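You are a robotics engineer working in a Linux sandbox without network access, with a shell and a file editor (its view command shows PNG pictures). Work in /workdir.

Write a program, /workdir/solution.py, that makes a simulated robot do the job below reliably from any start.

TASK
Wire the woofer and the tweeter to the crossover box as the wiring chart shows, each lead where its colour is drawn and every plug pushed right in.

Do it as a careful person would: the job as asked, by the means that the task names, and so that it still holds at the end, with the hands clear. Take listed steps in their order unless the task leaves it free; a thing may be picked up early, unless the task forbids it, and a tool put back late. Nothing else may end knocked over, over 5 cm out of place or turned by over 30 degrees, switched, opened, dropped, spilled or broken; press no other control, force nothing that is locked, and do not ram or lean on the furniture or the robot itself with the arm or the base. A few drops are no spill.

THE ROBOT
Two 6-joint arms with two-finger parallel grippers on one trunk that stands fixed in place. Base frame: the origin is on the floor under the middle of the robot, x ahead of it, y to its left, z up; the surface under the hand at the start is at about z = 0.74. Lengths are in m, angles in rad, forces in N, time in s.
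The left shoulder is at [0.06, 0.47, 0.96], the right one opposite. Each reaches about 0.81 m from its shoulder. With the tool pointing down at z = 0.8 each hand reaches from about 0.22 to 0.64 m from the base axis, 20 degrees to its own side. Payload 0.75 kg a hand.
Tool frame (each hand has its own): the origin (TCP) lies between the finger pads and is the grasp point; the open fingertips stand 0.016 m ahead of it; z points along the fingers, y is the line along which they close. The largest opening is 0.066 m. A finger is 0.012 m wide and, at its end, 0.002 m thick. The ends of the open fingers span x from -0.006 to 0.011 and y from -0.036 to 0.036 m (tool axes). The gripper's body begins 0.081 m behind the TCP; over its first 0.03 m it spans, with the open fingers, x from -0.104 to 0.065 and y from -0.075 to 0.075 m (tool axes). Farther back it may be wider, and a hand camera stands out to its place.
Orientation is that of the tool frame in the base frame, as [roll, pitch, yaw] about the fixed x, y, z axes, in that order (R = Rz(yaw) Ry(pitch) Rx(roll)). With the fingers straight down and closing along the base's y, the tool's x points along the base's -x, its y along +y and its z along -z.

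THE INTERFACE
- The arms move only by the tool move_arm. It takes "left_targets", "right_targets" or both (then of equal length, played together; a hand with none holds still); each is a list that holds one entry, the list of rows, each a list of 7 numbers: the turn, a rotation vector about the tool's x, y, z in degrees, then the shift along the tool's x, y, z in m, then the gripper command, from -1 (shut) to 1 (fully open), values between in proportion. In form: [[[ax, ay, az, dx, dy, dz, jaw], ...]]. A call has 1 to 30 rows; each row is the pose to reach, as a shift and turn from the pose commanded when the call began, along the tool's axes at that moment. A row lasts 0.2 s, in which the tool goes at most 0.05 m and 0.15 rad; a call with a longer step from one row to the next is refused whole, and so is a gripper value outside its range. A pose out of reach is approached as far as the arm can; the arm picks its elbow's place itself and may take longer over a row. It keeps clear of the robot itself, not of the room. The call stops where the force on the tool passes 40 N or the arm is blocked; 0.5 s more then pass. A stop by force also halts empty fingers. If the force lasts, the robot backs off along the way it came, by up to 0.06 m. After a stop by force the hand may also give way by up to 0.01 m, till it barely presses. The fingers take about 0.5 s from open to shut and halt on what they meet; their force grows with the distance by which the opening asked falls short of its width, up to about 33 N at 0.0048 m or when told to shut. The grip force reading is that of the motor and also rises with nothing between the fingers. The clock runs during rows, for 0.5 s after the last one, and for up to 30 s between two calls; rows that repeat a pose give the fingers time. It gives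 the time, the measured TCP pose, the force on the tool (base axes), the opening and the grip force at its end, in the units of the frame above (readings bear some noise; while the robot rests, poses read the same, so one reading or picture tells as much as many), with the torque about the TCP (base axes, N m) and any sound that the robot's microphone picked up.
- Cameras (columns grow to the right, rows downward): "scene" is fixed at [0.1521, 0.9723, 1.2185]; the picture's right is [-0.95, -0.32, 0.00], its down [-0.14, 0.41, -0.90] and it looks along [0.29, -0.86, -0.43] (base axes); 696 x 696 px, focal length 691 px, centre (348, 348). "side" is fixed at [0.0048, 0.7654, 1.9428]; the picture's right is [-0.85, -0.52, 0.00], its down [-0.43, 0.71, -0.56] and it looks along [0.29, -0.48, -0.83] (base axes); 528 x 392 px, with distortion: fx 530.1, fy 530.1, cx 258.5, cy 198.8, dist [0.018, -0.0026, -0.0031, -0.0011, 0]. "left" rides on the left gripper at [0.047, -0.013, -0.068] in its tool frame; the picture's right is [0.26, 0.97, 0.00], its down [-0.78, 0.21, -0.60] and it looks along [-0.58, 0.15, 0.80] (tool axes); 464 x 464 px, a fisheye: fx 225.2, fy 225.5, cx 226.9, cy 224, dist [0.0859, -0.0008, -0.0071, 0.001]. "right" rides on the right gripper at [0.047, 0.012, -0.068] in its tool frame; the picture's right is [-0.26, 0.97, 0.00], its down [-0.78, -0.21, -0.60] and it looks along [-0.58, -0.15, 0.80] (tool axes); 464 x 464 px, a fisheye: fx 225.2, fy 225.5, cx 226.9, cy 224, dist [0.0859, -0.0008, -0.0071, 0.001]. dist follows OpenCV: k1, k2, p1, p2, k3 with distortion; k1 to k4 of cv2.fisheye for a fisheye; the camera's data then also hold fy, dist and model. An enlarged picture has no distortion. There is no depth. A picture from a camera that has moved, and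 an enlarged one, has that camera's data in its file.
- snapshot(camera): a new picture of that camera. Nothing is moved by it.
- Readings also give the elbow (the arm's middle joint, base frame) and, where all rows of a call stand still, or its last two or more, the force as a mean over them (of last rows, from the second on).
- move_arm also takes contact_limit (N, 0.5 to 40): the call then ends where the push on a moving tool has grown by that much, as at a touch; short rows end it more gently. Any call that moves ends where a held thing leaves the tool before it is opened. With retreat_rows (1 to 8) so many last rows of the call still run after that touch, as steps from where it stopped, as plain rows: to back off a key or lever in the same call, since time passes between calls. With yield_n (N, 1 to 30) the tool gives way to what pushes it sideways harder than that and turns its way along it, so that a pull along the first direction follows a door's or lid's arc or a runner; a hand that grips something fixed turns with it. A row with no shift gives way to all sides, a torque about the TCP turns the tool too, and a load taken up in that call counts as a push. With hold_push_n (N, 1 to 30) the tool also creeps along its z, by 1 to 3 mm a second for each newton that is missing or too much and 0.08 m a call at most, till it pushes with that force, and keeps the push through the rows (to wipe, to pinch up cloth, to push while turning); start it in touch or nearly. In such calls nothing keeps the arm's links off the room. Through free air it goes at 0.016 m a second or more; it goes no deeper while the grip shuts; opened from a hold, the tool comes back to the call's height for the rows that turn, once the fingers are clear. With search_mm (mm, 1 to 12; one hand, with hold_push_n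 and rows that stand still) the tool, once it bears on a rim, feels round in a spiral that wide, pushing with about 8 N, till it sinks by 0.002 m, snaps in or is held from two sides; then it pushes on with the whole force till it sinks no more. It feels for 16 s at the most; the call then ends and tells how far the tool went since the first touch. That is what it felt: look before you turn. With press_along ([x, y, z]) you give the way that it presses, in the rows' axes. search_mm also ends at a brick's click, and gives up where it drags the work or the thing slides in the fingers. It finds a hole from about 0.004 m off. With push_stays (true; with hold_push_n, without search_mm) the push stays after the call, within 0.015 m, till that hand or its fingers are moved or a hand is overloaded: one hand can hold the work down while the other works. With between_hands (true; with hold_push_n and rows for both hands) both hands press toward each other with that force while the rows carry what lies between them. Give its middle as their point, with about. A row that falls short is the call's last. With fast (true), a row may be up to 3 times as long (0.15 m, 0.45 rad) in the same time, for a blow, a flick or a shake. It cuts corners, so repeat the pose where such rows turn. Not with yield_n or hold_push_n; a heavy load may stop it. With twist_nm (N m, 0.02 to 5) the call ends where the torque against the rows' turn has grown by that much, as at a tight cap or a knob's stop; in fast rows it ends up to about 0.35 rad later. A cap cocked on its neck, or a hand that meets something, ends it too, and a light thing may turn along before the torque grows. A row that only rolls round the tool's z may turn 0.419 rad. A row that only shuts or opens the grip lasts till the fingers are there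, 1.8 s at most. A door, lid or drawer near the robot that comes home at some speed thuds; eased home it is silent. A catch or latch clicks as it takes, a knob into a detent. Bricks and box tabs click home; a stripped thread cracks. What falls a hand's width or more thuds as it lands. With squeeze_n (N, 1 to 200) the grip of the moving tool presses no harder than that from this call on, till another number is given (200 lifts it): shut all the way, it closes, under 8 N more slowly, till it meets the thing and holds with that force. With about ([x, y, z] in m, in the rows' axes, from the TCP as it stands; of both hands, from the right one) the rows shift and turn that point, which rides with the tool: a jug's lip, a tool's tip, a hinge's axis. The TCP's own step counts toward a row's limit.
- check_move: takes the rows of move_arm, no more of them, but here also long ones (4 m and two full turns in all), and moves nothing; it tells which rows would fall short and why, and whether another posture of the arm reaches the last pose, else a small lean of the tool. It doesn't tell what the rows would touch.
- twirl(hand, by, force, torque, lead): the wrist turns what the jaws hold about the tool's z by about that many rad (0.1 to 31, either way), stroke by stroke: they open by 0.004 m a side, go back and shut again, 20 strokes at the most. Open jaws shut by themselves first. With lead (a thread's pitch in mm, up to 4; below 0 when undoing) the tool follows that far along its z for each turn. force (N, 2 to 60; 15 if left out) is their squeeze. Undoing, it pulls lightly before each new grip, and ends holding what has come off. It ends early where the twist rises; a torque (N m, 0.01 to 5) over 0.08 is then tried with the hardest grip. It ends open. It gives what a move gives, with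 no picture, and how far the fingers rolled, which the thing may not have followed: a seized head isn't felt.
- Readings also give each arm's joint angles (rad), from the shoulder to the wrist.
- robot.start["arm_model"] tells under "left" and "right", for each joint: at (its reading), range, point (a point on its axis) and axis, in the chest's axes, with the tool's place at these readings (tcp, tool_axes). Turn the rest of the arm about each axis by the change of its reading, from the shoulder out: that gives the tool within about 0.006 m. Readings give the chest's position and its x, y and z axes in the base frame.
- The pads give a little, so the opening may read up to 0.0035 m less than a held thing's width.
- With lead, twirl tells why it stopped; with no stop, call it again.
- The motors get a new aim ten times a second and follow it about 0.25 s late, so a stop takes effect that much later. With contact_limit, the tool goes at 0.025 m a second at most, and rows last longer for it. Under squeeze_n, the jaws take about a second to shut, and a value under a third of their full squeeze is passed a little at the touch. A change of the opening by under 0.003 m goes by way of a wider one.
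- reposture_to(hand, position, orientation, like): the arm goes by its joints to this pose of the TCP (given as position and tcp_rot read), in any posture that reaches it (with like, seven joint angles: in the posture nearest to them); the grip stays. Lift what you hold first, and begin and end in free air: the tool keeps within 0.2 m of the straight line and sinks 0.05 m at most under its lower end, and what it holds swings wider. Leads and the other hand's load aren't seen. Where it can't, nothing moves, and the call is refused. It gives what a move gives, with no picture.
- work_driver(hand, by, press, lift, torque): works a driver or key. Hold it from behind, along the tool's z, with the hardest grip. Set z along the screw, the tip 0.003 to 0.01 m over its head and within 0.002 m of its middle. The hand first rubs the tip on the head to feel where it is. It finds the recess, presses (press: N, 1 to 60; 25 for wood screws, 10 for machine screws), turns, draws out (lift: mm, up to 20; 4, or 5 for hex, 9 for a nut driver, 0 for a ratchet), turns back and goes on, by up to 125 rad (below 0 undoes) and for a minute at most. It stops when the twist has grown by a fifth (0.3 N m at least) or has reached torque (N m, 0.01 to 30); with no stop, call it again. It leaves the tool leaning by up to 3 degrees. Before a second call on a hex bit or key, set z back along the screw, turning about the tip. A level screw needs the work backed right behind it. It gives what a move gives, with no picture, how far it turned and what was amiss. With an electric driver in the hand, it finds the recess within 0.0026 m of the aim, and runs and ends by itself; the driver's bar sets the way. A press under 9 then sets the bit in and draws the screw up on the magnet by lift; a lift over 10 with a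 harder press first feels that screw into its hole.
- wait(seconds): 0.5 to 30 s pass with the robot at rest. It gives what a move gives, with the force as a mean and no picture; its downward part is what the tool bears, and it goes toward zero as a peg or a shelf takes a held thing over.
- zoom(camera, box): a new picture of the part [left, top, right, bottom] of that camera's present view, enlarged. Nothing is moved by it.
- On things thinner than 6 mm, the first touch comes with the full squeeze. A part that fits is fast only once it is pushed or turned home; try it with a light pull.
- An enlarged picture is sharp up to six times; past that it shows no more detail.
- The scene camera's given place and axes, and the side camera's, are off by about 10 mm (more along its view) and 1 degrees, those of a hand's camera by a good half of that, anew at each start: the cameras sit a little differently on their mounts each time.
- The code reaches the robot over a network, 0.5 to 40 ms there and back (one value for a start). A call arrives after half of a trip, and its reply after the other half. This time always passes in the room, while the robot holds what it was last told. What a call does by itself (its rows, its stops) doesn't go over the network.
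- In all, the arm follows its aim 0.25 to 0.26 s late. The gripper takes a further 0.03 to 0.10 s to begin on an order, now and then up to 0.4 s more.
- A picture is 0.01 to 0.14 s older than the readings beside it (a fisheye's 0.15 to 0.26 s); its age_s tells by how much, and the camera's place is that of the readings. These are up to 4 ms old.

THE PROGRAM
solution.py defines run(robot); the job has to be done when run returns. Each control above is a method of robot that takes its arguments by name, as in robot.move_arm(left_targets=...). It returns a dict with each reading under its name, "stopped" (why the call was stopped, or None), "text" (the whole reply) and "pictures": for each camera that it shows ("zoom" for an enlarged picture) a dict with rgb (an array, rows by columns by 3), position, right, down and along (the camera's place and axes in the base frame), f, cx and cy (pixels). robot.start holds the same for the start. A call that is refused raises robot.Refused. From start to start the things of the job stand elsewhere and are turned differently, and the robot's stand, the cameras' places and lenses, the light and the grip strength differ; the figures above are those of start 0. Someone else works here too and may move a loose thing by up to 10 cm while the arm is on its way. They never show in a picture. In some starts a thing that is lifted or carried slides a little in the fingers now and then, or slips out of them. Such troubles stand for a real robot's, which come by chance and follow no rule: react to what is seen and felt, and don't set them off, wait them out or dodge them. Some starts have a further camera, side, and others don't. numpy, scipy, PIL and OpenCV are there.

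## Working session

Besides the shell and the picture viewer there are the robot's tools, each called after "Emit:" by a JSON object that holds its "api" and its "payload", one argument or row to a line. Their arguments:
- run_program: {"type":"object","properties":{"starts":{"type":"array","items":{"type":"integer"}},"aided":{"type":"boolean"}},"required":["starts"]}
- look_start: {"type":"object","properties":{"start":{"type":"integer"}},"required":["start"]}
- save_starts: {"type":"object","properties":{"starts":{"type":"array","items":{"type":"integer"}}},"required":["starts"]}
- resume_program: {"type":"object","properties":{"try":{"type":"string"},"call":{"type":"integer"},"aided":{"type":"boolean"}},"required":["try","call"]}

Start 0 reads:
t: 0.0
left_position: [0.4254, 0.3766, 1.0649]
left_tcp_rot: [3.14, -0.01, 3.14]
left_wrist_force: [0.3, 0.0, 0.7]
left_torque: [-0.02, -0.04, 0.01]
left_grip_width: 0.0661
left_finger_force: 0.1
left_joint angles: [0.25, 0.068, 0.0, 1.471, 0.0, 1.614, 0.248]
left_elbow: [0.138, 0.4494, 1.2558]
right_position: [0.3531, -0.0202, 0.9847]
right_tcp_rot: [-3.128, -0.009, -3.14]
right_wrist_force: [0.8, 0.6, 1.1]
right_torque: [-0.01, 0.0, 0.0]
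right_grip_width: 0.066
right_finger_force: 0.0
right_joint angles: [0.993, 0.719, 0.0, 0.724, 0.002, 1.714, 0.99]
right_elbow: [0.1942, -0.2708, 1.1466]
chest position: [0.0, -0.0001, 0.9601]
chest axes: [[1.0, 0.0004, 0.0], [-0.0004, 1.0, 0.0], [0.0, 0.0, 1.0]]
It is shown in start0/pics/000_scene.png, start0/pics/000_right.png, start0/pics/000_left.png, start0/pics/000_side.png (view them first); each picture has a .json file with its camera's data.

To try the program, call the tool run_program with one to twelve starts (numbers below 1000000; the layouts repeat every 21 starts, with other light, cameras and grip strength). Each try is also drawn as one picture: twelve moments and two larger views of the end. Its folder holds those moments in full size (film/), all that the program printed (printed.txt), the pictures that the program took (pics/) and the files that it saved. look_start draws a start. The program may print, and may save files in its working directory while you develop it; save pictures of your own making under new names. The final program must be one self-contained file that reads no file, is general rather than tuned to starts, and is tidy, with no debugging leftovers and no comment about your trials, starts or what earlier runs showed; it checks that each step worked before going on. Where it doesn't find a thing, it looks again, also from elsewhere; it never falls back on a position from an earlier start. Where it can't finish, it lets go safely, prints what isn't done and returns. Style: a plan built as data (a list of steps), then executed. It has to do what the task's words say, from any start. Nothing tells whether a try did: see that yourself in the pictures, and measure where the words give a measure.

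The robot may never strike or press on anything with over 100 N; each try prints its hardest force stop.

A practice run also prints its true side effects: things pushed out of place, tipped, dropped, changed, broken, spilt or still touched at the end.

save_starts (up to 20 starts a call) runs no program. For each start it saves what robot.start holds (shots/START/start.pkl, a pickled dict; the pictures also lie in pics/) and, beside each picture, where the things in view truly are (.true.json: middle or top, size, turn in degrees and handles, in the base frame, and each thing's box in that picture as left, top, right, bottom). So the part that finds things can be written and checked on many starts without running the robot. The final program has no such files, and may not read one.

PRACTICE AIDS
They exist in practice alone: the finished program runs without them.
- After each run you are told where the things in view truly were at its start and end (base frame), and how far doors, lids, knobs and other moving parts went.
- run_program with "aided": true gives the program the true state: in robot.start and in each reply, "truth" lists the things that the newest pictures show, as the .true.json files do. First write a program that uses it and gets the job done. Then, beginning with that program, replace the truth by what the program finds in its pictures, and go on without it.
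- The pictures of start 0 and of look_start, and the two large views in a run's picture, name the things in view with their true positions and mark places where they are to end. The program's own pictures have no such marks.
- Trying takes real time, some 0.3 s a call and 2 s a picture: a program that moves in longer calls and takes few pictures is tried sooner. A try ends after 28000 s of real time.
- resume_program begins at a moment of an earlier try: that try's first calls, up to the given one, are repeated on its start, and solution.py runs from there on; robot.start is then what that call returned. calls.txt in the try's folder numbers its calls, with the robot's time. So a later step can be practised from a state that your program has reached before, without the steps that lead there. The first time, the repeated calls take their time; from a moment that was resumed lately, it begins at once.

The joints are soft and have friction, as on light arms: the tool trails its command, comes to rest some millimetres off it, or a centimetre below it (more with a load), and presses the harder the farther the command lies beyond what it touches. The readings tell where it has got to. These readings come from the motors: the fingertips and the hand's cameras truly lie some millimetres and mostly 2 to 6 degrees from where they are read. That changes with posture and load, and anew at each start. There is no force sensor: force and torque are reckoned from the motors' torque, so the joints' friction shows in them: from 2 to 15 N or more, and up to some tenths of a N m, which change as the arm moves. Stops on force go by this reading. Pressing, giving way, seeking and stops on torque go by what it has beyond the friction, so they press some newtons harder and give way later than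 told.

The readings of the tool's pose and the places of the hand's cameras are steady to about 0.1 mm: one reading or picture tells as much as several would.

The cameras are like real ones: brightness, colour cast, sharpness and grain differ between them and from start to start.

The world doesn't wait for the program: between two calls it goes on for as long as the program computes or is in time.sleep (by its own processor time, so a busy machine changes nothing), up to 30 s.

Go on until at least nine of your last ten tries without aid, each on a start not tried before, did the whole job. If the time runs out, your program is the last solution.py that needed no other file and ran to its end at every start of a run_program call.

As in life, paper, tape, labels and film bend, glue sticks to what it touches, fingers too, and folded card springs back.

```bash
cd /workdir; ls -laR . | head -50; nproc; free -g; python3 -V; pip list 2>/dev/null
```

```text
.:
total 16
drwxr-xr-x  4 agent agent 4096 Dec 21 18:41 .
drwxr-xr-x 22 root  root  4096 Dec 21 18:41 ..
drwxr-xr-x  2 agent agent 4096 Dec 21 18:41 pics
drwxr-xr-x  3 agent agent 4096 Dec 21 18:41 start0

./pics:
total 8
drwxr-xr-x 2 agent agent 4096 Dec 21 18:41 .
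drwxr-xr-x 4 agent agent 4096 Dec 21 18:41 ..

./start0:
total 12
drwxr-xr-x 3 agent agent 4096 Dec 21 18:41 .
drwxr-xr-x 4 agent agent 4096 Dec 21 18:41 ..
drwxr-xr-x 2 agent agent 4096 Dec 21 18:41 pics

./start0/pics:
total 1628
drwxr-xr-x 2 agent agent   4096 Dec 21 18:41 .
drwxr-xr-x 3 agent agent   4096 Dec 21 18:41 ..
-rw-r--r-- 1 agent agent    272 Jan  1  1970 000_left.json
-rw-r--r-- 1 agent agent 294049 Jan  1  1970 000_left.png
-rw-r--r-- 1 agent agent    276 Jan  1  1970 000_right.json
-rw-r--r-- 1 agent agent 288963 Jan  1  1970 000_right.png
-rw-r--r-- 1 agent agent    198 Jan  1  1970 000_scene.json
-rw-r--r-- 1 agent agent 723897 Jan  1  1970 000_scene.png
-rw-r--r-- 1 agent agent    277 Jan  1  1970 000_side.json
-rw-r--r-- 1 agent agent 328186 Jan  1  1970 000_side.png
2
               total        used        free      shared  buff/cache   available
Mem:               3           0           3           0           0           3
Swap:              0           0           0
Python 3.13.15
```

View /workdir/start0/pics/000_scene.png

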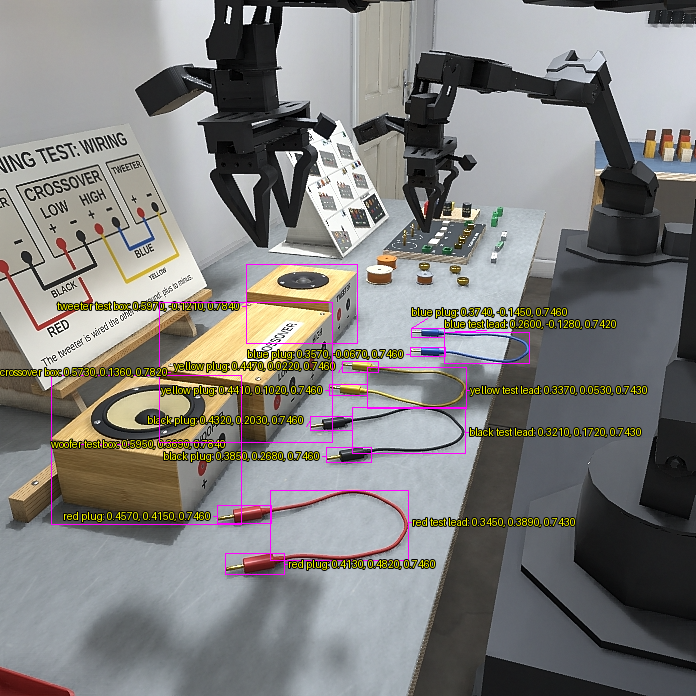

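View /workdir/start0/pics/000_right.png

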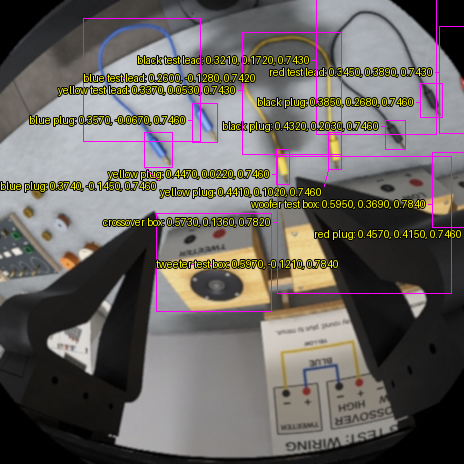

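View /workdir/start0/pics/000_left.png

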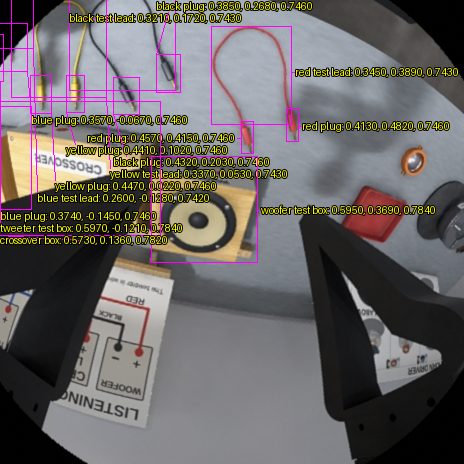

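View /workdir/start0/pics/000_side.png

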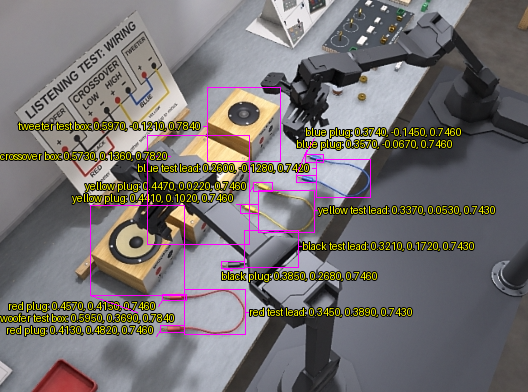

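Emit:
{"api": "save_starts", "payload": {
  "starts": [0,1,2,3,4,5,6,7,8,9,10,11,12,13,14,15,16,17,18,19]
}}

```text
shots/0: start.pkl, pics/000_scene.true.json, pics/000_right.true.json, pics/000_left.true.json, pics/000_side.true.json
shots/1: start.pkl, pics/000_scene.true.json, pics/000_right.true.json, pics/000_left.true.json, pics/000_side.true.json
shots/2: start.pkl, pics/000_scene.true.json, pics/000_right.true.json, pics/000_left.true.json, pics/000_side.true.json
shots/3: start.pkl, pics/000_scene.true.json, pics/000_right.true.json, pics/000_left.true.json, pics/000_side.true.json
shots/4: start.pkl, pics/000_scene.true.json, pics/000_right.true.json, pics/000_left.true.json, pics/000_side.true.json
shots/5: start.pkl, pics/000_scene.true.json, pics/000_right.true.json, pics/000_left.true.json, pics/000_side.true.json
shots/6: start.pkl, pics/000_scene.true.json, pics/000_right.true.json, pics/000_left.true.json, pics/000_side.true.json
shots/7: start.pkl, pics/000_scene.true.json, pics/000_right.true.json, pics/000_left.true.json, pics/000_side.true.json
shots/8: start.pkl, pics/000_scene.true.json, pics/000_right.true.json, pics/000_left.true.json, pics/000_side.true.json
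shots/9: start.pkl, pics/000_scene.true.json, pics/000_right.true.json, pics/000_left.true.json, pics/000_side.true.json
shots/10: start.pkl, pics/000_scene.true.json, pics/000_right.true.json, pics/000_left.true.json, pics/000_side.true.json
shots/11: start.pkl, pics/000_scene.true.json, pics/000_right.true.json, pics/000_left.true.json, pics/000_side.true.json
shots/12: start.pkl, pics/000_scene.true.json, pics/000_right.true.json, pics/000_left.true.json, pics/000_side.true.json
shots/13: start.pkl, pics/000_scene.true.json, pics/000_right.true.json, pics/000_left.true.json, pics/000_side.true.json
shots/14: start.pkl, pics/000_scene.true.json, pics/000_right.true.json, pics/000_left.true.json, pics/000_side.true.json
shots/15: start.pkl, pics/000_scene.true.json, pics/000_right.true.json, pics/000_left.true.json, pics/000_side.true.json
shots/16: start.pkl, pics/000_scene.true.json, pics/000_right.true.json, pics/000_left.true.json, pics/000_side.true.json
shots/17: start.pkl, pics/000_scene.true.json, pics/000_right.true.json, pics/000_left.true.json, pics/000_side.true.json
shots/18: start.pkl, pics/000_scene.true.json, pics/000_right.true.json, pics/000_left.true.json, pics/000_side.true.json
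shots/19: start.pkl, pics/000_scene.true.json, pics/000_right.true.json, pics/000_left.true.json, pics/000_side.true.json
```

```bash
cd /workdir; cat start0/pics/*.json; python3 -c "
import numpy, scipy, cv2, PIL
print(numpy.__version__, scipy.__version__, cv2.__version__, PIL.__version__)"; python3 -c "import matplotlib; print(matplotlib.__version__)"; python3 -c "import torch"; python3 -c "import sklearn"; which gcc g++
```

```text
{"position": [0.3795, 0.3643, 1.133], "right": [-0.2552, 0.9669, 0.0048], "down": [0.7823, 0.2036, 0.5888], "along": [0.5684, 0.154, -0.8082], "f": 225.2, "cx": 226.9, "cy": 224.0, "fy": 225.5, "dist": [0.0859, -0.0008, -0.0071, 0.001], "model": "fisheye", "age_s": 0.207}{"position": [0.3065, -0.0069, 1.0522], "right": [0.2534, 0.9673, -0.0154], "down": [0.7819, -0.1954, 0.5918], "along": [0.5695, -0.162, -0.8058], "f": 225.2, "cx": 226.9, "cy": 224.0, "fy": 225.5, "dist": [0.0859, -0.0008, -0.0071, 0.001], "model": "fisheye", "age_s": 0.172}{"position": [0.1521, 0.9723, 1.2185], "right": [-0.9487, -0.3163, 0.0], "down": [-0.1356, 0.4068, -0.9034], "along": [0.2857, -0.857, -0.4288], "f": 691.3, "cx": 348.0, "cy": 348.0, "age_s": 0.049}{"position": [0.0048, 0.7654, 1.9428], "right": [-0.855, -0.5187, 0.0], "down": [-0.4281, 0.7057, -0.5645], "along": [0.2928, -0.4826, -0.8255], "f": 530.1, "cx": 258.5, "cy": 198.8, "fy": 530.1, "dist": [0.018, -0.0026, -0.0031, -0.0011, 0], "model": "radial", "age_s": 0.032}2.3.5 1.16.1 4.12.0 12.3.0
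Traceback (most recent call last):
  File "<string>", line 1, in <module>
    import matplotlib; print(matplotlib.__version__)
    ^^^^^^^^^^^^^^^^^
ModuleNotFoundError: No module named 'matplotlib'
Traceback (most recent call last):
  File "<string>", line 1, in <module>
    import torch
ModuleNotFoundError: No module named 'torch'
Traceback (most recent call last):
  File "<string>", line 1, in <module>
    import sklearn
ModuleNotFoundError: No module named 'sklearn'
which: no gcc in (/usr/local/sbin:/usr/local/bin:/usr/sbin:/usr/bin:/sbin:/bin)
which: no g++ in (/usr/local/sbin:/usr/local/bin:/usr/sbin:/usr/bin:/sbin:/bin)
```

```bash
cd /workdir; ls shots/0 shots/0/pics; cat shots/0/pics/000_scene.true.json; python3 -c "
import pickle
s=pickle.load(open('shots/0/start.pkl','rb'))
for k,v in s.items():
    if k=='pictures':
        for c,p in v.items(): print(c,{a:(b if a!='rgb' else b.shape) for a,b in p.items()})
    else: print(k,repr(v))
"
```

```text
shots/0:
pics
start.pkl

shots/0/pics:
000_left.json
000_left.png
000_left.true.json
000_right.json
000_right.png
000_right.true.json
000_scene.json
000_scene.png
000_scene.true.json
000_side.json
000_side.png
000_side.true.json
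{"time_s": 0.0, "things": [{"name": "red test lead", "centre": [0.345, 0.389, 0.743], "corners": [[0.287, 0.399, 0.742], [0.337, 0.332, 0.742], [0.435, 0.4, 0.746], [0.39, 0.467, 0.746]], "top_z": 0.746, "box": [270, 490, 408, 560]}, {"name": "red plug", "centre": [0.413, 0.482, 0.746], "size": [0.012, 0.012, 0.058], "yaw": -56.0, "tilt": 90, "foot_top_z": [0.74, 0.752], "box": [225, 553, 284, 574]}, {"name": "red plug", "centre": [0.457, 0.415, 0.746], "size": [0.012, 0.012, 0.058], "yaw": -56.0, "tilt": 90, "foot_top_z": [0.74, 0.752], "box": [217, 505, 271, 523]}, {"name": "black test lead", "centre": [0.321, 0.172, 0.743], "corners": [[0.26, 0.172, 0.742], [0.305, 0.114, 0.742], [0.41, 0.187, 0.746], [0.363, 0.252, 0.746]], "top_z": 0.746, "box": [352, 407, 465, 453]}, {"name": "black plug", "centre": [0.385, 0.268, 0.746], "size": [0.012, 0.012, 0.058], "yaw": -54.0, "tilt": 90, "foot_top_z": [0.74, 0.752], "box": [326, 447, 371, 462]}, {"name": "black plug", "centre": [0.432, 0.203, 0.746], "size": [0.012, 0.012, 0.058], "yaw": -54.0, "tilt": 90, "foot_top_z": [0.74, 0.752], "box": [310, 416, 352, 430]}, {"name": "yellow test lead", "centre": [0.337, 0.053, 0.743], "corners": [[0.293, 0.094, 0.742], [0.293, 0.011, 0.742], [0.421, 0.02, 0.746], [0.414, 0.099, 0.746]], "top_z": 0.746, "box": [367, 367, 466, 408]}, {"name": "yellow plug", "centre": [0.441, 0.102, 0.746], "size": [0.012, 0.012, 0.058], "yaw": -85.0, "tilt": 90, "foot_top_z": [0.74, 0.752], "box": [329, 384, 367, 395]}, {"name": "yellow plug", "centre": [0.447, 0.022, 0.746], "size": [0.012, 0.012, 0.058], "yaw": -85.0, "tilt": 90, "foot_top_z": [0.74, 0.752], "box": [342, 361, 378, 372]}, {"name": "blue test lead", "centre": [0.26, -0.128, 0.742], "corners": [[0.213, -0.094, 0.741], [0.214, -0.17, 0.741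], [0.347, -0.151, 0.746], [0.331, -0.072, 0.746]], "top_z": 0.746, "box": [444, 332, 529, 363]}, {"name": "blue plug", "centre": [0.357, -0.067, 0.746], "size": [0.012, 0.012, 0.058], "yaw": -78.0, "tilt": 90, "foot_top_z": [0.74, 0.752], "box": [410, 347, 445, 356]}, {"name": "blue plug", "centre": [0.374, -0.145, 0.746], "size": [0.012, 0.012, 0.058], "yaw": -78.0, "tilt": 90, "foot_top_z": [0.74, 0.752], "box": [411, 328, 444, 337]}, {"name": "tweeter test box", "centre": [0.597, -0.121, 0.784], "size": [0.16, 0.15, 0.088], "yaw": -89.0, "tilt": 0, "foot_top_z": [0.74, 0.828], "box": [246, 264, 357, 343]}, {"name": "woofer test box", "centre": [0.595, 0.369, 0.784], "size": [0.16, 0.15, 0.088], "yaw": -86.0, "tilt": 0, "foot_top_z": [0.74, 0.828], "box": [51, 375, 241, 524]}, {"name": "crossover box", "centre": [0.573, 0.136, 0.782], "size": [0.26, 0.15, 0.085], "yaw": -90.0, "tilt": 0, "foot_top_z": [0.74, 0.825], "box": [159, 302, 332, 442]}]}stopped None
text 't: 0.0\nleft_position: [0.4254, 0.3766, 1.0649]\nleft_tcp_rot: [3.14, -0.01, 3.14]\nleft_wrist_force: [0.3, 0.0, 0.7]\nleft_torque: [-0.02, -0.04, 0.01]\nleft_grip_width: 0.0661\nleft_finger_force: 0.1\nleft_joint angles: [0.25, 0.068, 0.0, 1.471, 0.0, 1.614, 0.248]\nleft_elbow: [0.138, 0.4494, 1.2558]\nright_position: [0.3531, -0.0202, 0.9847]\nright_tcp_rot: [-3.128, -0.009, -3.14]\nright_wrist_force: [0.8, 0.6, 1.1]\nright_torque: [-0.01, 0.0, 0.0]\nright_grip_width: 0.066\nright_finger_force: 0.0\nright_joint angles: [0.993, 0.719, 0.0, 0.724, 0.002, 1.714, 0.99]\nright_elbow: [0.1942, -0.2708, 1.1466]\nchest position: [0.0, -0.0001, 0.9601]\nchest axes: [[1.0, 0.0004, 0.0], [-0.0004, 1.0, 0.0], [0.0, 0.0, 1.0]]'
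t 0.0
left_position [0.4254, 0.3766, 1.0649]
left_tcp_rot [3.14, -0.01, 3.14]
left_wrist_force [0.3, 0.0, 0.7]
left_torque [-0.02, -0.04, 0.01]
left_grip_width 0.0661
left_finger_force 0.1
left_joint angles [0.25, 0.068, 0.0, 1.471, 0.0, 1.614, 0.248]
left_elbow [0.138, 0.4494, 1.2558]
right_position [0.3531, -0.0202, 0.9847]
right_tcp_rot [-3.128, -0.009, -3.14]
right_wrist_force [0.8, 0.6, 1.1]
right_torque [-0.01, 0.0, 0.0]
right_grip_width 0.066
right_finger_force 0.0
right_joint angles [0.993, 0.719, 0.0, 0.724, 0.002, 1.714, 0.99]
right_elbow [0.1942, -0.2708, 1.1466]
chest position [0.0, -0.0001, 0.9601]
chest axes [[1.0, 0.0004, 0.0], [-0.0004, 1.0, 0.0], [0.0, 0.0, 1.0]]
scene {'position': array([0.1521, 0.9723, 1.2185]), 'right': array([-0.9487, -0.3163,  0.    ]), 'down': array([-0.1356,  0.4068, -0.9034]), 'along': array([ 0.2857, -0.857 , -0.4288]), 'f': 691.3, 'cx': 348.0, 'cy': 348.0, 'age_s': 0.049, 'rgb': (696, 696, 3)}
right {'position': array([ 0.3065, -0.0069,  1.0522]), 'right': array([ 0.2534,  0.9673, -0.0154]), 'down': array([ 0.7819, -0.1954,  0.5918]), 'along': array([ 0.5695, -0.162 , -0.8058]), 'f': 225.2, 'cx': 226.9, 'cy': 224.0, 'fy': 225.5, 'dist': array([ 0.0859, -0.0008, -0.0071,  0.001 ]), 'model': 'fisheye', 'age_s': 0.172, 'rgb': (464, 464, 3)}
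left {'position': array([0.3795, 0.3643, 1.133 ]), 'right': array([-0.2552,  0.9669,  0.0048]), 'down': array([0.7823, 0.2036, 0.5888]), 'along': array([ 0.5684,  0.154 , -0.8082]), 'f': 225.2, 'cx': 226.9, 'cy': 224.0, 'fy': 225.5, 'dist': array([ 0.0859, -0.0008, -0.0071,  0.001 ]), 'model': 'fisheye', 'age_s': 0.207, 'rgb': (464, 464, 3)}
side {'position': array([0.0048, 0.7654, 1.9428]), 'right': array([-0.855 , -0.5187,  0.    ]), 'down': array([-0.4281,  0.7057, -0.5645]), 'along': array([ 0.2928, -0.4826, -0.8255]), 'f': 530.1, 'cx': 258.5, 'cy': 198.8, 'fy': 530.1, 'dist': array([ 0.018 , -0.0026, -0.0031, -0.0011,  0.    ]), 'model': 'radial', 'age_s': 0.032, 'rgb': (392, 528, 3)}
arm_model {'left': {'at': [0.25045, 0.06807, 0.0, 1.47114, 0.0007, 1.61408, 0.24819], 'range': [[-3.05433, 3.05433], [-1.81514, 1.22173], [0.0, 0.0], [0.03491, 3.10669], [-3.05433, 3.05433], [-1.8326, 2.19911], [-3.05433, 3.05433]], 'point': [[0.06, 0.47, -0.048], [0.06, 0.47, 0.0], [0.06, 0.47, 0.0], [0.1373, 0.4502, 0.2953], [0.331, 0.4007, 0.3016], [0.4278, 0.3759, 0.3047], [0.4266, 0.3761, 0.2]], 'axis': [[0.0, 0.0, -1.0], [0.2478, 0.9688, 0.0], [0.0, 0.0, 0.0], [0.2478, 0.9688, 0.0], [-0.9683, 0.2477, -0.0315], [0.2478, 0.9688, -0.0008], [0.0116, -0.0022, 0.9999]], 'slides': [False, False, False, False, False, False, False], 'tcp': [0.4256, 0.3763, 0.105], 'tool_axes': [[-0.9999, 0.0015, 0.0108], [0.0015, 1.0, 0.0022], [-0.0108, 0.0022, -0.9999]]}, 'right': {'at': [0.99257, 0.71925, 0.0, 0.72501, 0.0014, 1.71391, 0.98995], 'range': [[-3.05433, 3.05433], [-1.81514, 1.22173], [0.0, 0.0], [0.03491, 3.10669], [-3.05433, 3.05433], [-1.8326, 2.19911], [-3.05433, 3.05433]], 'point': [[0.06, -0.47, -0.0481], [0.06, -0.47, 0.0], [0.06, -0.47, 0.0], [0.1925, -0.267, 0.1864], [0.301, -0.1008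, 0.2117], [0.3552, -0.0177, 0.2243], [0.3541, -0.0191, 0.1195]], 'axis': [[0.0, 0.0, 1.0], [-0.8374, 0.5466, 0.0], [0.0, 0.0, 0.0], [-0.8374, 0.5466, 0.0], [0.5422, 0.8307, 0.1261], [-0.8375, 0.5464, 0.0014], [-0.0103, -0.0132, -0.9999]], 'slides': [False, False, False, False, False, False, False], 'tcp': [0.3532, -0.0204, 0.0246], 'tool_axes': [[-1.0, -0.0019, 0.0095], [-0.002, 0.9999, -0.0132], [-0.0095, -0.0132, -0.9999]]}}
```

Emit:
{"api": "save_starts", "payload": {
  "starts": [20]
}}

```text
shots/20: start.pkl, pics/000_scene.true.json, pics/000_right.true.json, pics/000_left.true.json, pics/000_side.true.json
```

```bash
cd /workdir; mkdir -p tmp; cat > tmp/sheet.py <<'E'
import pickle, numpy as np, cv2, json
from PIL import Image
ims=[]
for i in range(21):
    s=pickle.load(open(f'shots/{i}/start.pkl','rb'))
    ims.append(s['pictures']['scene']['rgb'])
    p=s['pictures']
    print(i, list(p), p['scene']['position'], p['scene']['along'], p['scene']['f'], s['left_position'], s['right_position'], s['chest position'], p['left']['f'],p['left']['rgb'].shape)
for k in range(0,21,6):
    g=ims[k:k+6]
    while len(g)<6: g.append(np.zeros_like(ims[0]))
    g=[cv2.resize(x,(696,696)) for x in g]
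    Image.fromarray(np.vstack([np.hstack(g[:3]),np.hstack(g[3:])])).save(f'tmp/sheet{k}.png')
for i in range(21):
    th={}
    for c in ['scene','left','right','side']:
        try: t=json.load(open(f'shots/{i}/pics/000_{c}.true.json'))
        except: continue
        for x in t['things']: th[(x['name'],tuple(x['centre']))]=x
    print('---',i)
    for x in sorted(th.values(),key=lambda x:-x['centre'][1]):
        if 'lead' not in x['name']: print('  ',x['name'],x['centre'],x.get('size'),x.get('yaw'))
E
python3 tmp/sheet.py
```

```text
0 ['scene', 'right', 'left', 'side'] [0.1521 0.9723 1.2185] [ 0.2857 -0.857  -0.4288] 691.3 [0.4254, 0.3766, 1.0649] [0.3531, -0.0202, 0.9847] [0.0, -0.0001, 0.9601] 225.2 (464, 464, 3)
1 ['scene', 'right', 'left', 'side'] [0.1575 0.804  1.0859] [ 0.2642 -0.9369 -0.2289] 662.9 [0.3837, 0.1646, 0.9871] [0.3231, -0.1453, 1.0243] [-0.0, -0.0001, 0.9602] 225.2 (464, 464, 3)
2 ['scene', 'right', 'left', 'side'] [ 0.2286 -0.629   1.2305] [ 0.274   0.8688 -0.4124] 617.8 [0.3886, 0.3551, 1.1127] [0.3509, -0.0468, 1.0165] [-0.0001, 0.0001, 0.96] 225.2 (464, 464, 3)
3 ['scene', 'right', 'left', 'side'] [ 0.2246 -0.8941  1.1122] [ 0.2063  0.9413 -0.267 ] 603.4 [0.3439, 0.0833, 0.9865] [0.2998, -0.1887, 1.0848] [-0.0001, 0.0, 0.9602] 225.2 (464, 464, 3)
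4 ['scene', 'right', 'left', 'side'] [ 0.0974 -0.7419  1.2725] [ 0.446   0.7719 -0.453 ] 863.4 [0.3149, 0.1631, 1.1023] [0.3356, -0.1123, 1.0385] [0.0, -0.0, 0.96] 225.2 (464, 464, 3)
5 ['scene', 'right', 'left', 'side'] [ 0.1273 -0.8348  1.0895] [ 0.388   0.8833 -0.263 ] 873.2 [0.2806, 0.0755, 1.0521] [0.3634, -0.2077, 1.0543] [0.0, -0.0, 0.9602] 225.2 (464, 464, 3)
6 ['scene', 'right', 'left', 'side'] [0.0227 0.808  1.2376] [ 0.5082 -0.7382 -0.4435] 729.8 [0.3996, 0.3929, 1.0301] [0.3479, -0.0639, 0.9857] [-0.0001, -0.0002, 0.9602] 225.2 (464, 464, 3)
7 ['scene', 'right', 'left', 'side'] [0.0862 0.9155 1.0594] [ 0.4551 -0.8617 -0.2242] 911.3 [0.3314, 0.2565, 1.1116] [0.3416, -0.0923, 1.0192] [-0.0001, 0.0003, 0.9601] 225.2 (464, 464, 3)
8 ['scene', 'right', 'left', 'side'] [0.0261 0.8824 1.1125] [ 0.5106 -0.7943 -0.3291] 879.3 [0.3848, 0.3128, 1.0197] [0.3526, -0.0303, 0.9853] [-0.0001, 0.0, 0.96] 225.2 (464, 464, 3)
9 ['scene', 'right', 'left', 'side'] [0.0828 1.0198 1.289 ] [ 0.3389 -0.881  -0.33  ] 956.1 [0.347, 0.069, 0.9861] [0.3558, -0.2198, 1.056] [-0.0001, 0.0, 0.9602] 225.2 (464, 464, 3)
10 ['scene', 'right', 'left', 'side'] [0.0608 0.7372 1.1488] [ 0.4995 -0.8047 -0.321 ] 884.4 [0.2707, 0.1043, 1.0746] [0.2593, -0.1301, 1.0997] [0.0003, -0.0001, 0.96] 225.2 (464, 464, 3)
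11 ['scene', 'right', 'left', 'side'] [ 0.2635 -0.7697  1.1671] [ 0.1595  0.9178 -0.3636] 572.1 [0.3123, 0.1675, 1.0557] [0.2833, -0.0641, 1.066] [0.0, 0.0, 0.9599] 225.2 (464, 464, 3)
12 ['scene', 'right', 'left', 'side'] [0.0912 0.8122 1.1023] [ 0.4201 -0.8658 -0.2719] 891.4 [0.2684, 0.1102, 1.0632] [0.2625, -0.1234, 1.0851] [-0.0, -0.0, 0.9601] 225.2 (464, 464, 3)
13 ['scene', 'right', 'left', 'side'] [ 0.2894 -0.7791  1.2109] [ 0.1279  0.9217 -0.3663] 582.6 [0.3101, 0.1721, 1.0707] [0.2766, -0.0876, 1.0724] [-0.0, -0.0001, 0.96] 225.2 (464, 464, 3)
14 ['scene', 'right', 'left', 'side'] [ 0.0903 -1.0504  1.1118] [ 0.3197  0.931  -0.1762] 946.0 [0.3351, 0.2508, 1.0505] [0.3469, -0.0682, 0.9856] [-0.0001, -0.0001, 0.9601] 225.2 (464, 464, 3)
15 ['scene', 'right', 'left', 'side'] [ 0.0975 -0.7439  1.4247] [ 0.4234  0.6499 -0.6311] 774.9 [0.3414, 0.0935, 0.9864] [0.3135, -0.165, 1.0937] [0.0001, 0.0002, 0.96] 225.2 (464, 464, 3)
16 ['scene', 'right', 'left', 'side'] [0.1155 1.0254 1.3514] [ 0.3324 -0.8571 -0.3936] 956.1 [0.2802, 0.0763, 1.0727] [0.3693, -0.1958, 1.0094] [-0.0, 0.0, 0.96] 225.2 (464, 464, 3)
17 ['scene', 'right', 'left', 'side'] [0.0898 1.1576 1.231 ] [ 0.2841 -0.915  -0.2866] 951.4 [0.3614, 0.2096, 1.0207] [0.3341, -0.116, 0.9875] [-0.0001, -0.0001, 0.9601] 225.2 (464, 464, 3)
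18 ['scene', 'right', 'left', 'side'] [ 0.2383 -0.7699  1.1768] [ 0.1835  0.9143 -0.3612] 628.0 [0.3491, 0.2312, 1.0135] [0.349, -0.0595, 1.0099] [0.0, -0.0, 0.9599] 225.2 (464, 464, 3)
19 ['scene', 'right', 'left', 'side'] [ 0.2157 -0.8224  1.1843] [ 0.2186  0.902  -0.3723] 606.7 [0.3193, 0.1534, 1.0486] [0.3596, -0.2136, 1.0472] [0.0001, 0.0001, 0.96] 225.2 (464, 464, 3)
20 ['scene', 'right', 'left', 'side'] [0.0722 0.7842 1.1135] [ 0.3423 -0.8994 -0.2717] 665.0 [0.3383, 0.1049, 0.9866] [0.2657, -0.1162, 1.0843] [0.0, 0.0, 0.96] 225.2 (464, 464, 3)
--- 0
   red plug [0.413, 0.482, 0.746] [0.012, 0.012, 0.058] -56.0
   red plug [0.457, 0.415, 0.746] [0.012, 0.012, 0.058] -56.0
   woofer test box [0.595, 0.369, 0.784] [0.16, 0.15, 0.088] -86.0
   black plug [0.385, 0.268, 0.746] [0.012, 0.012, 0.058] -54.0
   black plug [0.432, 0.203, 0.746] [0.012, 0.012, 0.058] -54.0
   crossover box [0.573, 0.136, 0.782] [0.26, 0.15, 0.085] -90.0
   yellow plug [0.441, 0.102, 0.746] [0.012, 0.012, 0.058] -85.0
   yellow plug [0.447, 0.022, 0.746] [0.012, 0.012, 0.058] -85.0
   blue plug [0.357, -0.067, 0.746] [0.012, 0.012, 0.058] -78.0
   tweeter test box [0.597, -0.121, 0.784] [0.16, 0.15, 0.088] -89.0
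   blue plug [0.374, -0.145, 0.746] [0.012, 0.012, 0.058] -78.0
--- 1
   red plug [0.399, 0.24, 0.746] [0.012, 0.012, 0.058] -81.0
   woofer test box [0.548, 0.227, 0.784] [0.16, 0.15, 0.088] -92.0
   black plug [0.423, 0.202, 0.746] [0.012, 0.012, 0.058] -98.0
   red plug [0.427, 0.166, 0.746] [0.012, 0.012, 0.058] -85.0
   black plug [0.413, 0.121, 0.746] [0.012, 0.012, 0.058] -95.0
   crossover box [0.546, -0.009, 0.782] [0.26, 0.15, 0.085] -89.0
   yellow plug [0.391, -0.049, 0.746] [0.012, 0.012, 0.058] -72.0
   yellow plug [0.416, -0.125, 0.746] [0.012, 0.012, 0.058] -72.0
   blue plug [0.364, -0.227, 0.746] [0.012, 0.012, 0.058] -65.0
   tweeter test box [0.532, -0.274, 0.784] [0.16, 0.15, 0.088] -94.0
   blue plug [0.397, -0.3, 0.746] [0.012, 0.012, 0.058] -65.0
--- 2
   red plug [0.506, 0.498, 0.746] [0.012, 0.012, 0.058] -87.0
   red plug [0.511, 0.418, 0.746] [0.012, 0.012, 0.058] -87.0
   woofer test box [0.637, 0.381, 0.784] [0.16, 0.15, 0.088] -93.0
   black plug [0.451, 0.234, 0.746] [0.012, 0.012, 0.058] -109.0
   black plug [0.425, 0.158, 0.746] [0.012, 0.012, 0.058] -109.0
   crossover box [0.65, 0.135, 0.782] [0.26, 0.15, 0.085] -90.0
   yellow plug [0.47, 0.098, 0.746] [0.012, 0.012, 0.058] -109.0
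   yellow plug [0.444, 0.022, 0.746] [0.012, 0.012, 0.058] -109.0
   blue plug [0.49, -0.061, 0.746] [0.012, 0.012, 0.058] -124.0
   tweeter test box [0.644, -0.12, 0.784] [0.16, 0.15, 0.088] -94.0
   blue plug [0.446, -0.128, 0.746] [0.012, 0.012, 0.058] -124.0
--- 3
   woofer test box [0.6, 0.185, 0.784] [0.16, 0.15, 0.088] -90.0
   red plug [0.404, 0.18, 0.746] [0.012, 0.012, 0.058] -70.0
   red plug [0.431, 0.104, 0.746] [0.012, 0.012, 0.058] -70.0
   black plug [0.384, -0.003, 0.746] [0.012, 0.012, 0.058] -97.0
   crossover box [0.588, -0.069, 0.782] [0.26, 0.15, 0.085] -89.0
   black plug [0.372, -0.085, 0.747] [0.012, 0.012, 0.058] -104.0
   yellow plug [0.431, -0.126, 0.746] [0.012, 0.012, 0.058] -110.0
   yellow plug [0.411, -0.205, 0.746] [0.012, 0.012, 0.058] -111.0
   blue plug [0.398, -0.251, 0.746] [0.012, 0.012, 0.058] -106.0
   tweeter test box [0.595, -0.325, 0.784] [0.16, 0.15, 0.088] -93.0
   blue plug [0.376, -0.328, 0.746] [0.012, 0.012, 0.058] -106.0
--- 4
   red plug [0.402, 0.284, 0.746] [0.012, 0.012, 0.058] -69.0
   woofer test box [0.577, 0.271, 0.784] [0.16, 0.15, 0.088] -90.0
   red plug [0.431, 0.209, 0.746] [0.012, 0.012, 0.058] -69.0
   black plug [0.391, 0.104, 0.746] [0.012, 0.012, 0.058] -82.0
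   black plug [0.403, 0.025, 0.746] [0.012, 0.012, 0.058] -82.0
   crossover box [0.583, 0.024, 0.782] [0.26, 0.15, 0.085] -88.0
   yellow plug [0.408, -0.023, 0.746] [0.012, 0.012, 0.058] -64.0
   yellow plug [0.443, -0.095, 0.746] [0.012, 0.012, 0.058] -64.0
   blue plug [0.401, -0.204, 0.746] [0.012, 0.012, 0.058] -90.0
   tweeter test box [0.585, -0.221, 0.784] [0.16, 0.15, 0.088] -84.0
   blue plug [0.401, -0.284, 0.746] [0.012, 0.012, 0.058] -90.0
--- 5
   red plug [0.372, 0.287, 0.746] [0.012, 0.012, 0.058] -111.0
   woofer test box [0.537, 0.224, 0.784] [0.16, 0.15, 0.088] -96.0
   red plug [0.344, 0.212, 0.746] [0.012, 0.012, 0.058] -111.0
   black plug [0.357, 0.125, 0.746] [0.012, 0.012, 0.058] -99.0
   black plug [0.344, 0.046, 0.746] [0.012, 0.012, 0.058] -99.0
   crossover box [0.534, -0.026, 0.782] [0.26, 0.15, 0.085] -97.0
   yellow plug [0.376, -0.043, 0.746] [0.012, 0.012, 0.058] -85.0
   yellow plug [0.384, -0.122, 0.746] [0.012, 0.012, 0.058] -85.0
   blue plug [0.384, -0.247, 0.746] [0.012, 0.012, 0.058] -57.0
   tweeter test box [0.55, -0.265, 0.784] [0.16, 0.15, 0.088] -90.0
   blue plug [0.428, -0.314, 0.746] [0.012, 0.012, 0.058] -57.0
--- 6
   woofer test box [0.63, 0.389, 0.784] [0.16, 0.15, 0.088] -91.0
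   red plug [0.432, 0.381, 0.746] [0.012, 0.012, 0.058] -65.0
   red plug [0.467, 0.309, 0.746] [0.012, 0.012, 0.058] -61.0
   black plug [0.477, 0.236, 0.746] [0.012, 0.012, 0.058] -112.0
   black plug [0.446, 0.162, 0.746] [0.012, 0.012, 0.058] -113.0
   crossover box [0.65, 0.135, 0.782] [0.26, 0.15, 0.085] -90.0
   yellow plug [0.475, 0.05, 0.746] [0.012, 0.012, 0.058] -93.0
   yellow plug [0.472, -0.03, 0.746] [0.012, 0.012, 0.058] -93.0
   blue plug [0.468, -0.09, 0.746] [0.012, 0.012, 0.058] -82.0
   tweeter test box [0.644, -0.13, 0.784] [0.16, 0.15, 0.088] -95.0
   blue plug [0.478, -0.169, 0.746] [0.012, 0.012, 0.058] -82.0
   thumb nut [0.41, -0.435, 0.747] [0.025, 0.025, 0.014] -90.0
--- 7
   red plug [0.448, 0.436, 0.746] [0.012, 0.012, 0.058] -108.0
   red plug [0.424, 0.36, 0.746] [0.012, 0.012, 0.058] -108.0
   woofer test box [0.588, 0.325, 0.784] [0.16, 0.15, 0.088] -98.0
   black plug [0.423, 0.218, 0.746] [0.012, 0.012, 0.058] -108.0
   black plug [0.398, 0.142, 0.746] [0.012, 0.012, 0.058] -108.0
   crossover box [0.6, 0.085, 0.782] [0.26, 0.15, 0.085] -90.0
   yellow plug [0.409, 0.082, 0.746] [0.012, 0.012, 0.058] -105.0
   yellow plug [0.389, 0.005, 0.746] [0.012, 0.012, 0.058] -104.0
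   blue plug [0.41, -0.139, 0.746] [0.012, 0.012, 0.058] -106.0
   tweeter test box [0.587, -0.155, 0.784] [0.16, 0.15, 0.088] -99.0
   blue plug [0.388, -0.216, 0.746] [0.012, 0.012, 0.058] -106.0
--- 8
   red plug [0.37, 0.407, 0.746] [0.012, 0.012, 0.058] -121.0
   woofer test box [0.575, 0.39, 0.784] [0.16, 0.15, 0.088] -89.0
   red plug [0.328, 0.338, 0.746] [0.012, 0.012, 0.058] -121.0
   black plug [0.393, 0.232, 0.746] [0.012, 0.012, 0.058] -101.0
   black plug [0.378, 0.153, 0.746] [0.012, 0.012, 0.058] -101.0
   crossover box [0.582, 0.134, 0.782] [0.26, 0.15, 0.085] -94.0
   yellow plug [0.42, 0.06, 0.746] [0.012, 0.012, 0.058] -87.0
   yellow plug [0.425, -0.02, 0.746] [0.012, 0.012, 0.058] -87.0
   blue plug [0.367, -0.081, 0.746] [0.012, 0.012, 0.058] -121.0
   tweeter test box [0.585, -0.105, 0.784] [0.16, 0.15, 0.088] -88.0
   blue plug [0.322, -0.147, 0.746] [0.012, 0.012, 0.058] -125.0
--- 9
   woofer test box [0.643, 0.193, 0.784] [0.16, 0.15, 0.088] -92.0
   red plug [0.445, 0.187, 0.746] [0.012, 0.012, 0.058] -84.0
   red plug [0.453, 0.107, 0.746] [0.012, 0.012, 0.058] -84.0
   black plug [0.446, 0.028, 0.746] [0.012, 0.012, 0.058] -71.0
   black plug [0.472, -0.048, 0.746] [0.012, 0.012, 0.058] -71.0
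   crossover box [0.65, -0.065, 0.782] [0.26, 0.15, 0.085] -90.0
   yellow plug [0.439, -0.097, 0.746] [0.012, 0.012, 0.058] -73.0
   yellow plug [0.462, -0.173, 0.746] [0.012, 0.012, 0.058] -73.0
   tweeter test box [0.649, -0.296, 0.784] [0.16, 0.15, 0.088] -90.0
   blue plug [0.518, -0.342, 0.746] [0.012, 0.012, 0.058] -123.0
   blue plug [0.475, -0.409, 0.746] [0.012, 0.012, 0.058] -123.0
--- 10
   red plug [0.35, 0.233, 0.746] [0.012, 0.012, 0.058] -93.0
   woofer test box [0.572, 0.217, 0.784] [0.16, 0.15, 0.088] -89.0
   red plug [0.346, 0.153, 0.746] [0.012, 0.012, 0.058] -93.0
   black plug [0.424, 0.113, 0.746] [0.012, 0.012, 0.058] -116.0
   black plug [0.389, 0.041, 0.746] [0.012, 0.012, 0.058] -116.0
   yellow plug [0.422, -0.042, 0.746] [0.012, 0.012, 0.058] -91.0
   yellow plug [0.42, -0.122, 0.746] [0.012, 0.012, 0.058] -91.0
   blue plug [0.469, -0.171, 0.746] [0.012, 0.012, 0.058] -91.0
   blue plug [0.467, -0.251, 0.746] [0.012, 0.012, 0.058] -91.0
--- 11
   red plug [0.498, 0.399, 0.746] [0.012, 0.012, 0.058] -116.0
   red plug [0.462, 0.327, 0.746] [0.012, 0.012, 0.058] -116.0
   woofer test box [0.585, 0.261, 0.784] [0.16, 0.15, 0.088] -89.0
   black plug [0.42, 0.108, 0.746] [0.012, 0.012, 0.058] -126.0
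   black plug [0.373, 0.043, 0.746] [0.012, 0.012, 0.058] -126.0
   crossover box [0.591, 0.022, 0.782] [0.26, 0.15, 0.085] -91.0
   yellow plug [0.425, -0.065, 0.746] [0.012, 0.012, 0.058] -75.0
   yellow plug [0.446, -0.142, 0.746] [0.012, 0.012, 0.058] -74.0
   blue plug [0.344, -0.173, 0.746] [0.012, 0.012, 0.058] -60.0
   tweeter test box [0.589, -0.229, 0.784] [0.16, 0.15, 0.088] -89.0
   blue plug [0.383, -0.244, 0.746] [0.012, 0.012, 0.058] -61.0
--- 12
   red plug [0.371, 0.278, 0.746] [0.012, 0.012, 0.058] -114.0
   woofer test box [0.523, 0.225, 0.784] [0.16, 0.15, 0.088] -93.0
   red plug [0.338, 0.205, 0.746] [0.012, 0.012, 0.058] -114.0
   black plug [0.343, 0.114, 0.746] [0.012, 0.012, 0.058] -78.0
   black plug [0.359, 0.037, 0.746] [0.012, 0.012, 0.058] -79.0
   crossover box [0.534, -0.027, 0.782] [0.26, 0.15, 0.085] -93.0
   yellow plug [0.367, -0.051, 0.746] [0.012, 0.012, 0.058] -117.0
   yellow plug [0.332, -0.12, 0.746] [0.012, 0.012, 0.058] -121.0
   blue plug [0.401, -0.194, 0.746] [0.012, 0.012, 0.058] -117.0
   tweeter test box [0.547, -0.264, 0.784] [0.16, 0.15, 0.088] -90.0
   blue plug [0.364, -0.265, 0.746] [0.012, 0.012, 0.058] -117.0
--- 13
   red plug [0.377, 0.295, 0.746] [0.012, 0.012, 0.058] -75.0
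   woofer test box [0.59, 0.289, 0.784] [0.16, 0.15, 0.088] -83.0
   red plug [0.397, 0.218, 0.746] [0.012, 0.012, 0.058] -75.0
   black plug [0.397, 0.115, 0.746] [0.012, 0.012, 0.058] -58.0
   black plug [0.431, 0.056, 0.746] [0.012, 0.012, 0.058] -55.0
   crossover box [0.588, 0.024, 0.782] [0.26, 0.15, 0.085] -87.0
   yellow plug [0.435, -0.023, 0.746] [0.012, 0.012, 0.058] -82.0
   blue plug [0.357, -0.08, 0.746] [0.012, 0.012, 0.058] -78.0
   yellow plug [0.458, -0.098, 0.746] [0.012, 0.012, 0.058] -78.0
   blue plug [0.367, -0.158, 0.746] [0.012, 0.012, 0.058] -82.0
   tweeter test box [0.575, -0.218, 0.784] [0.16, 0.15, 0.088] -90.0
--- 14
   red plug [0.435, 0.377, 0.746] [0.012, 0.012, 0.058] -107.0
   woofer test box [0.65, 0.335, 0.784] [0.16, 0.15, 0.088] -90.0
   red plug [0.411, 0.301, 0.746] [0.012, 0.012, 0.058] -107.0
   black plug [0.468, 0.236, 0.746] [0.012, 0.012, 0.058] -89.0
   black plug [0.469, 0.156, 0.746] [0.012, 0.012, 0.058] -89.0
   crossover box [0.65, 0.091, 0.782] [0.26, 0.15, 0.085] -90.0
   yellow plug [0.428, 0.056, 0.746] [0.012, 0.012, 0.058] -75.0
   yellow plug [0.447, -0.024, 0.746] [0.012, 0.012, 0.058] -75.0
   blue plug [0.454, -0.087, 0.746] [0.012, 0.012, 0.058] -115.0
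   blue plug [0.419, -0.159, 0.746] [0.012, 0.012, 0.058] -116.0
   tweeter test box [0.636, -0.172, 0.784] [0.16, 0.15, 0.088] -97.0
--- 15
   red plug [0.406, 0.244, 0.746] [0.012, 0.012, 0.058] -74.0
   woofer test box [0.58, 0.182, 0.784] [0.16, 0.15, 0.088] -90.0
   red plug [0.429, 0.168, 0.746] [0.012, 0.012, 0.058] -74.0
   black plug [0.38, 0.038, 0.746] [0.012, 0.012, 0.058] -68.0
   black plug [0.405, -0.039, 0.746] [0.012, 0.012, 0.058] -70.0
   crossover box [0.588, -0.054, 0.782] [0.26, 0.15, 0.085] -87.0
   yellow plug [0.442, -0.11, 0.746] [0.012, 0.012, 0.058] -104.0
   yellow plug [0.423, -0.188, 0.746] [0.012, 0.012, 0.058] -104.0
   tweeter test box [0.582, -0.321, 0.784] [0.16, 0.15, 0.088] -95.0
   blue plug [0.427, -0.344, 0.746] [0.012, 0.012, 0.058] -76.0
   blue plug [0.446, -0.421, 0.746] [0.012, 0.012, 0.058] -76.0
--- 16
   red plug [0.391, 0.218, 0.746] [0.012, 0.012, 0.058] -66.0
   woofer test box [0.576, 0.177, 0.784] [0.16, 0.15, 0.088] -92.0
   red plug [0.423, 0.145, 0.746] [0.012, 0.012, 0.058] -66.0
   black plug [0.381, 0.051, 0.746] [0.012, 0.012, 0.058] -56.0
   black plug [0.426, -0.015, 0.746] [0.012, 0.012, 0.058] -56.0
   crossover box [0.585, -0.069, 0.782] [0.26, 0.15, 0.085] -94.0
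   yellow plug [0.452, -0.155, 0.746] [0.012, 0.012, 0.058] -83.0
   yellow plug [0.461, -0.234, 0.746] [0.012, 0.012, 0.058] -83.0
   tweeter test box [0.584, -0.315, 0.784] [0.16, 0.15, 0.088] -89.0
   blue plug [0.418, -0.338, 0.746] [0.012, 0.012, 0.058] -75.0
   blue plug [0.438, -0.415, 0.746] [0.012, 0.012, 0.058] -75.0
--- 17
   red plug [0.373, 0.305, 0.746] [0.012, 0.012, 0.058] -65.0
   woofer test box [0.593, 0.276, 0.784] [0.16, 0.15, 0.088] -88.0
   red plug [0.407, 0.232, 0.746] [0.012, 0.012, 0.058] -64.0
   black plug [0.452, 0.166, 0.746] [0.012, 0.012, 0.058] -76.0
   black plug [0.472, 0.089, 0.746] [0.012, 0.012, 0.058] -75.0
   crossover box [0.6, 0.035, 0.782] [0.26, 0.15, 0.085] -90.0
   yellow plug [0.423, -0.01, 0.746] [0.012, 0.012, 0.058] -87.0
   yellow plug [0.427, -0.09, 0.746] [0.012, 0.012, 0.058] -87.0
   blue plug [0.422, -0.212, 0.746] [0.012, 0.012, 0.058] -115.0
   tweeter test box [0.584, -0.221, 0.784] [0.16, 0.15, 0.088] -90.0
   blue plug [0.389, -0.285, 0.746] [0.012, 0.012, 0.058] -115.0
--- 18
   red plug [0.352, 0.385, 0.746] [0.012, 0.012, 0.058] -65.0
   woofer test box [0.581, 0.32, 0.784] [0.16, 0.15, 0.088] -85.0
   red plug [0.386, 0.313, 0.746] [0.012, 0.012, 0.058] -65.0
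   black plug [0.403, 0.182, 0.746] [0.012, 0.012, 0.058] -70.0
   black plug [0.427, 0.104, 0.746] [0.012, 0.012, 0.058] -71.0
   crossover box [0.6, 0.085, 0.782] [0.26, 0.15, 0.085] -90.0
   yellow plug [0.474, 0.02, 0.746] [0.012, 0.012, 0.058] -121.0
   yellow plug [0.432, -0.048, 0.746] [0.012, 0.012, 0.058] -121.0
   tweeter test box [0.593, -0.159, 0.784] [0.16, 0.15, 0.088] -89.0
   blue plug [0.463, -0.197, 0.746] [0.012, 0.012, 0.058] -101.0
   blue plug [0.448, -0.275, 0.746] [0.012, 0.012, 0.058] -101.0
--- 19
   red plug [0.38, 0.296, 0.746] [0.012, 0.012, 0.058] -77.0
   woofer test box [0.588, 0.222, 0.784] [0.16, 0.15, 0.088] -88.0
   red plug [0.397, 0.218, 0.746] [0.012, 0.012, 0.058] -77.0
   black plug [0.412, 0.148, 0.746] [0.012, 0.012, 0.058] -61.0
   black plug [0.45, 0.077, 0.746] [0.012, 0.012, 0.058] -61.0
   crossover box [0.576, -0.013, 0.782] [0.26, 0.15, 0.085] -89.0
   yellow plug [0.427, -0.041, 0.746] [0.012, 0.012, 0.058] -86.0
   yellow plug [0.433, -0.121, 0.746] [0.012, 0.012, 0.058] -86.0
   blue plug [0.421, -0.257, 0.746] [0.012, 0.012, 0.058] -124.0
   tweeter test box [0.584, -0.265, 0.784] [0.16, 0.15, 0.088] -103.0
   blue plug [0.377, -0.324, 0.746] [0.012, 0.012, 0.058] -124.0
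--- 20
   red plug [0.37, 0.272, 0.746] [0.012, 0.012, 0.058] -70.0
   woofer test box [0.541, 0.237, 0.784] [0.16, 0.15, 0.088] -88.0
   red plug [0.397, 0.197, 0.746] [0.012, 0.012, 0.058] -70.0
   black plug [0.355, 0.081, 0.746] [0.012, 0.012, 0.058] -77.0
   black plug [0.368, 0.004, 0.746] [0.012, 0.012, 0.058] -84.0
   crossover box [0.537, -0.022, 0.782] [0.26, 0.15, 0.085] -88.0
   yellow plug [0.364, -0.074, 0.746] [0.012, 0.012, 0.058] -111.0
   yellow plug [0.34, -0.154, 0.746] [0.012, 0.012, 0.058] -110.0
   blue plug [0.392, -0.195, 0.746] [0.012, 0.012, 0.058] -97.0
   blue plug [0.381, -0.275, 0.746] [0.012, 0.012, 0.058] -97.0
   tweeter test box [0.528, -0.282, 0.784] [0.16, 0.15, 0.088] -94.0
```

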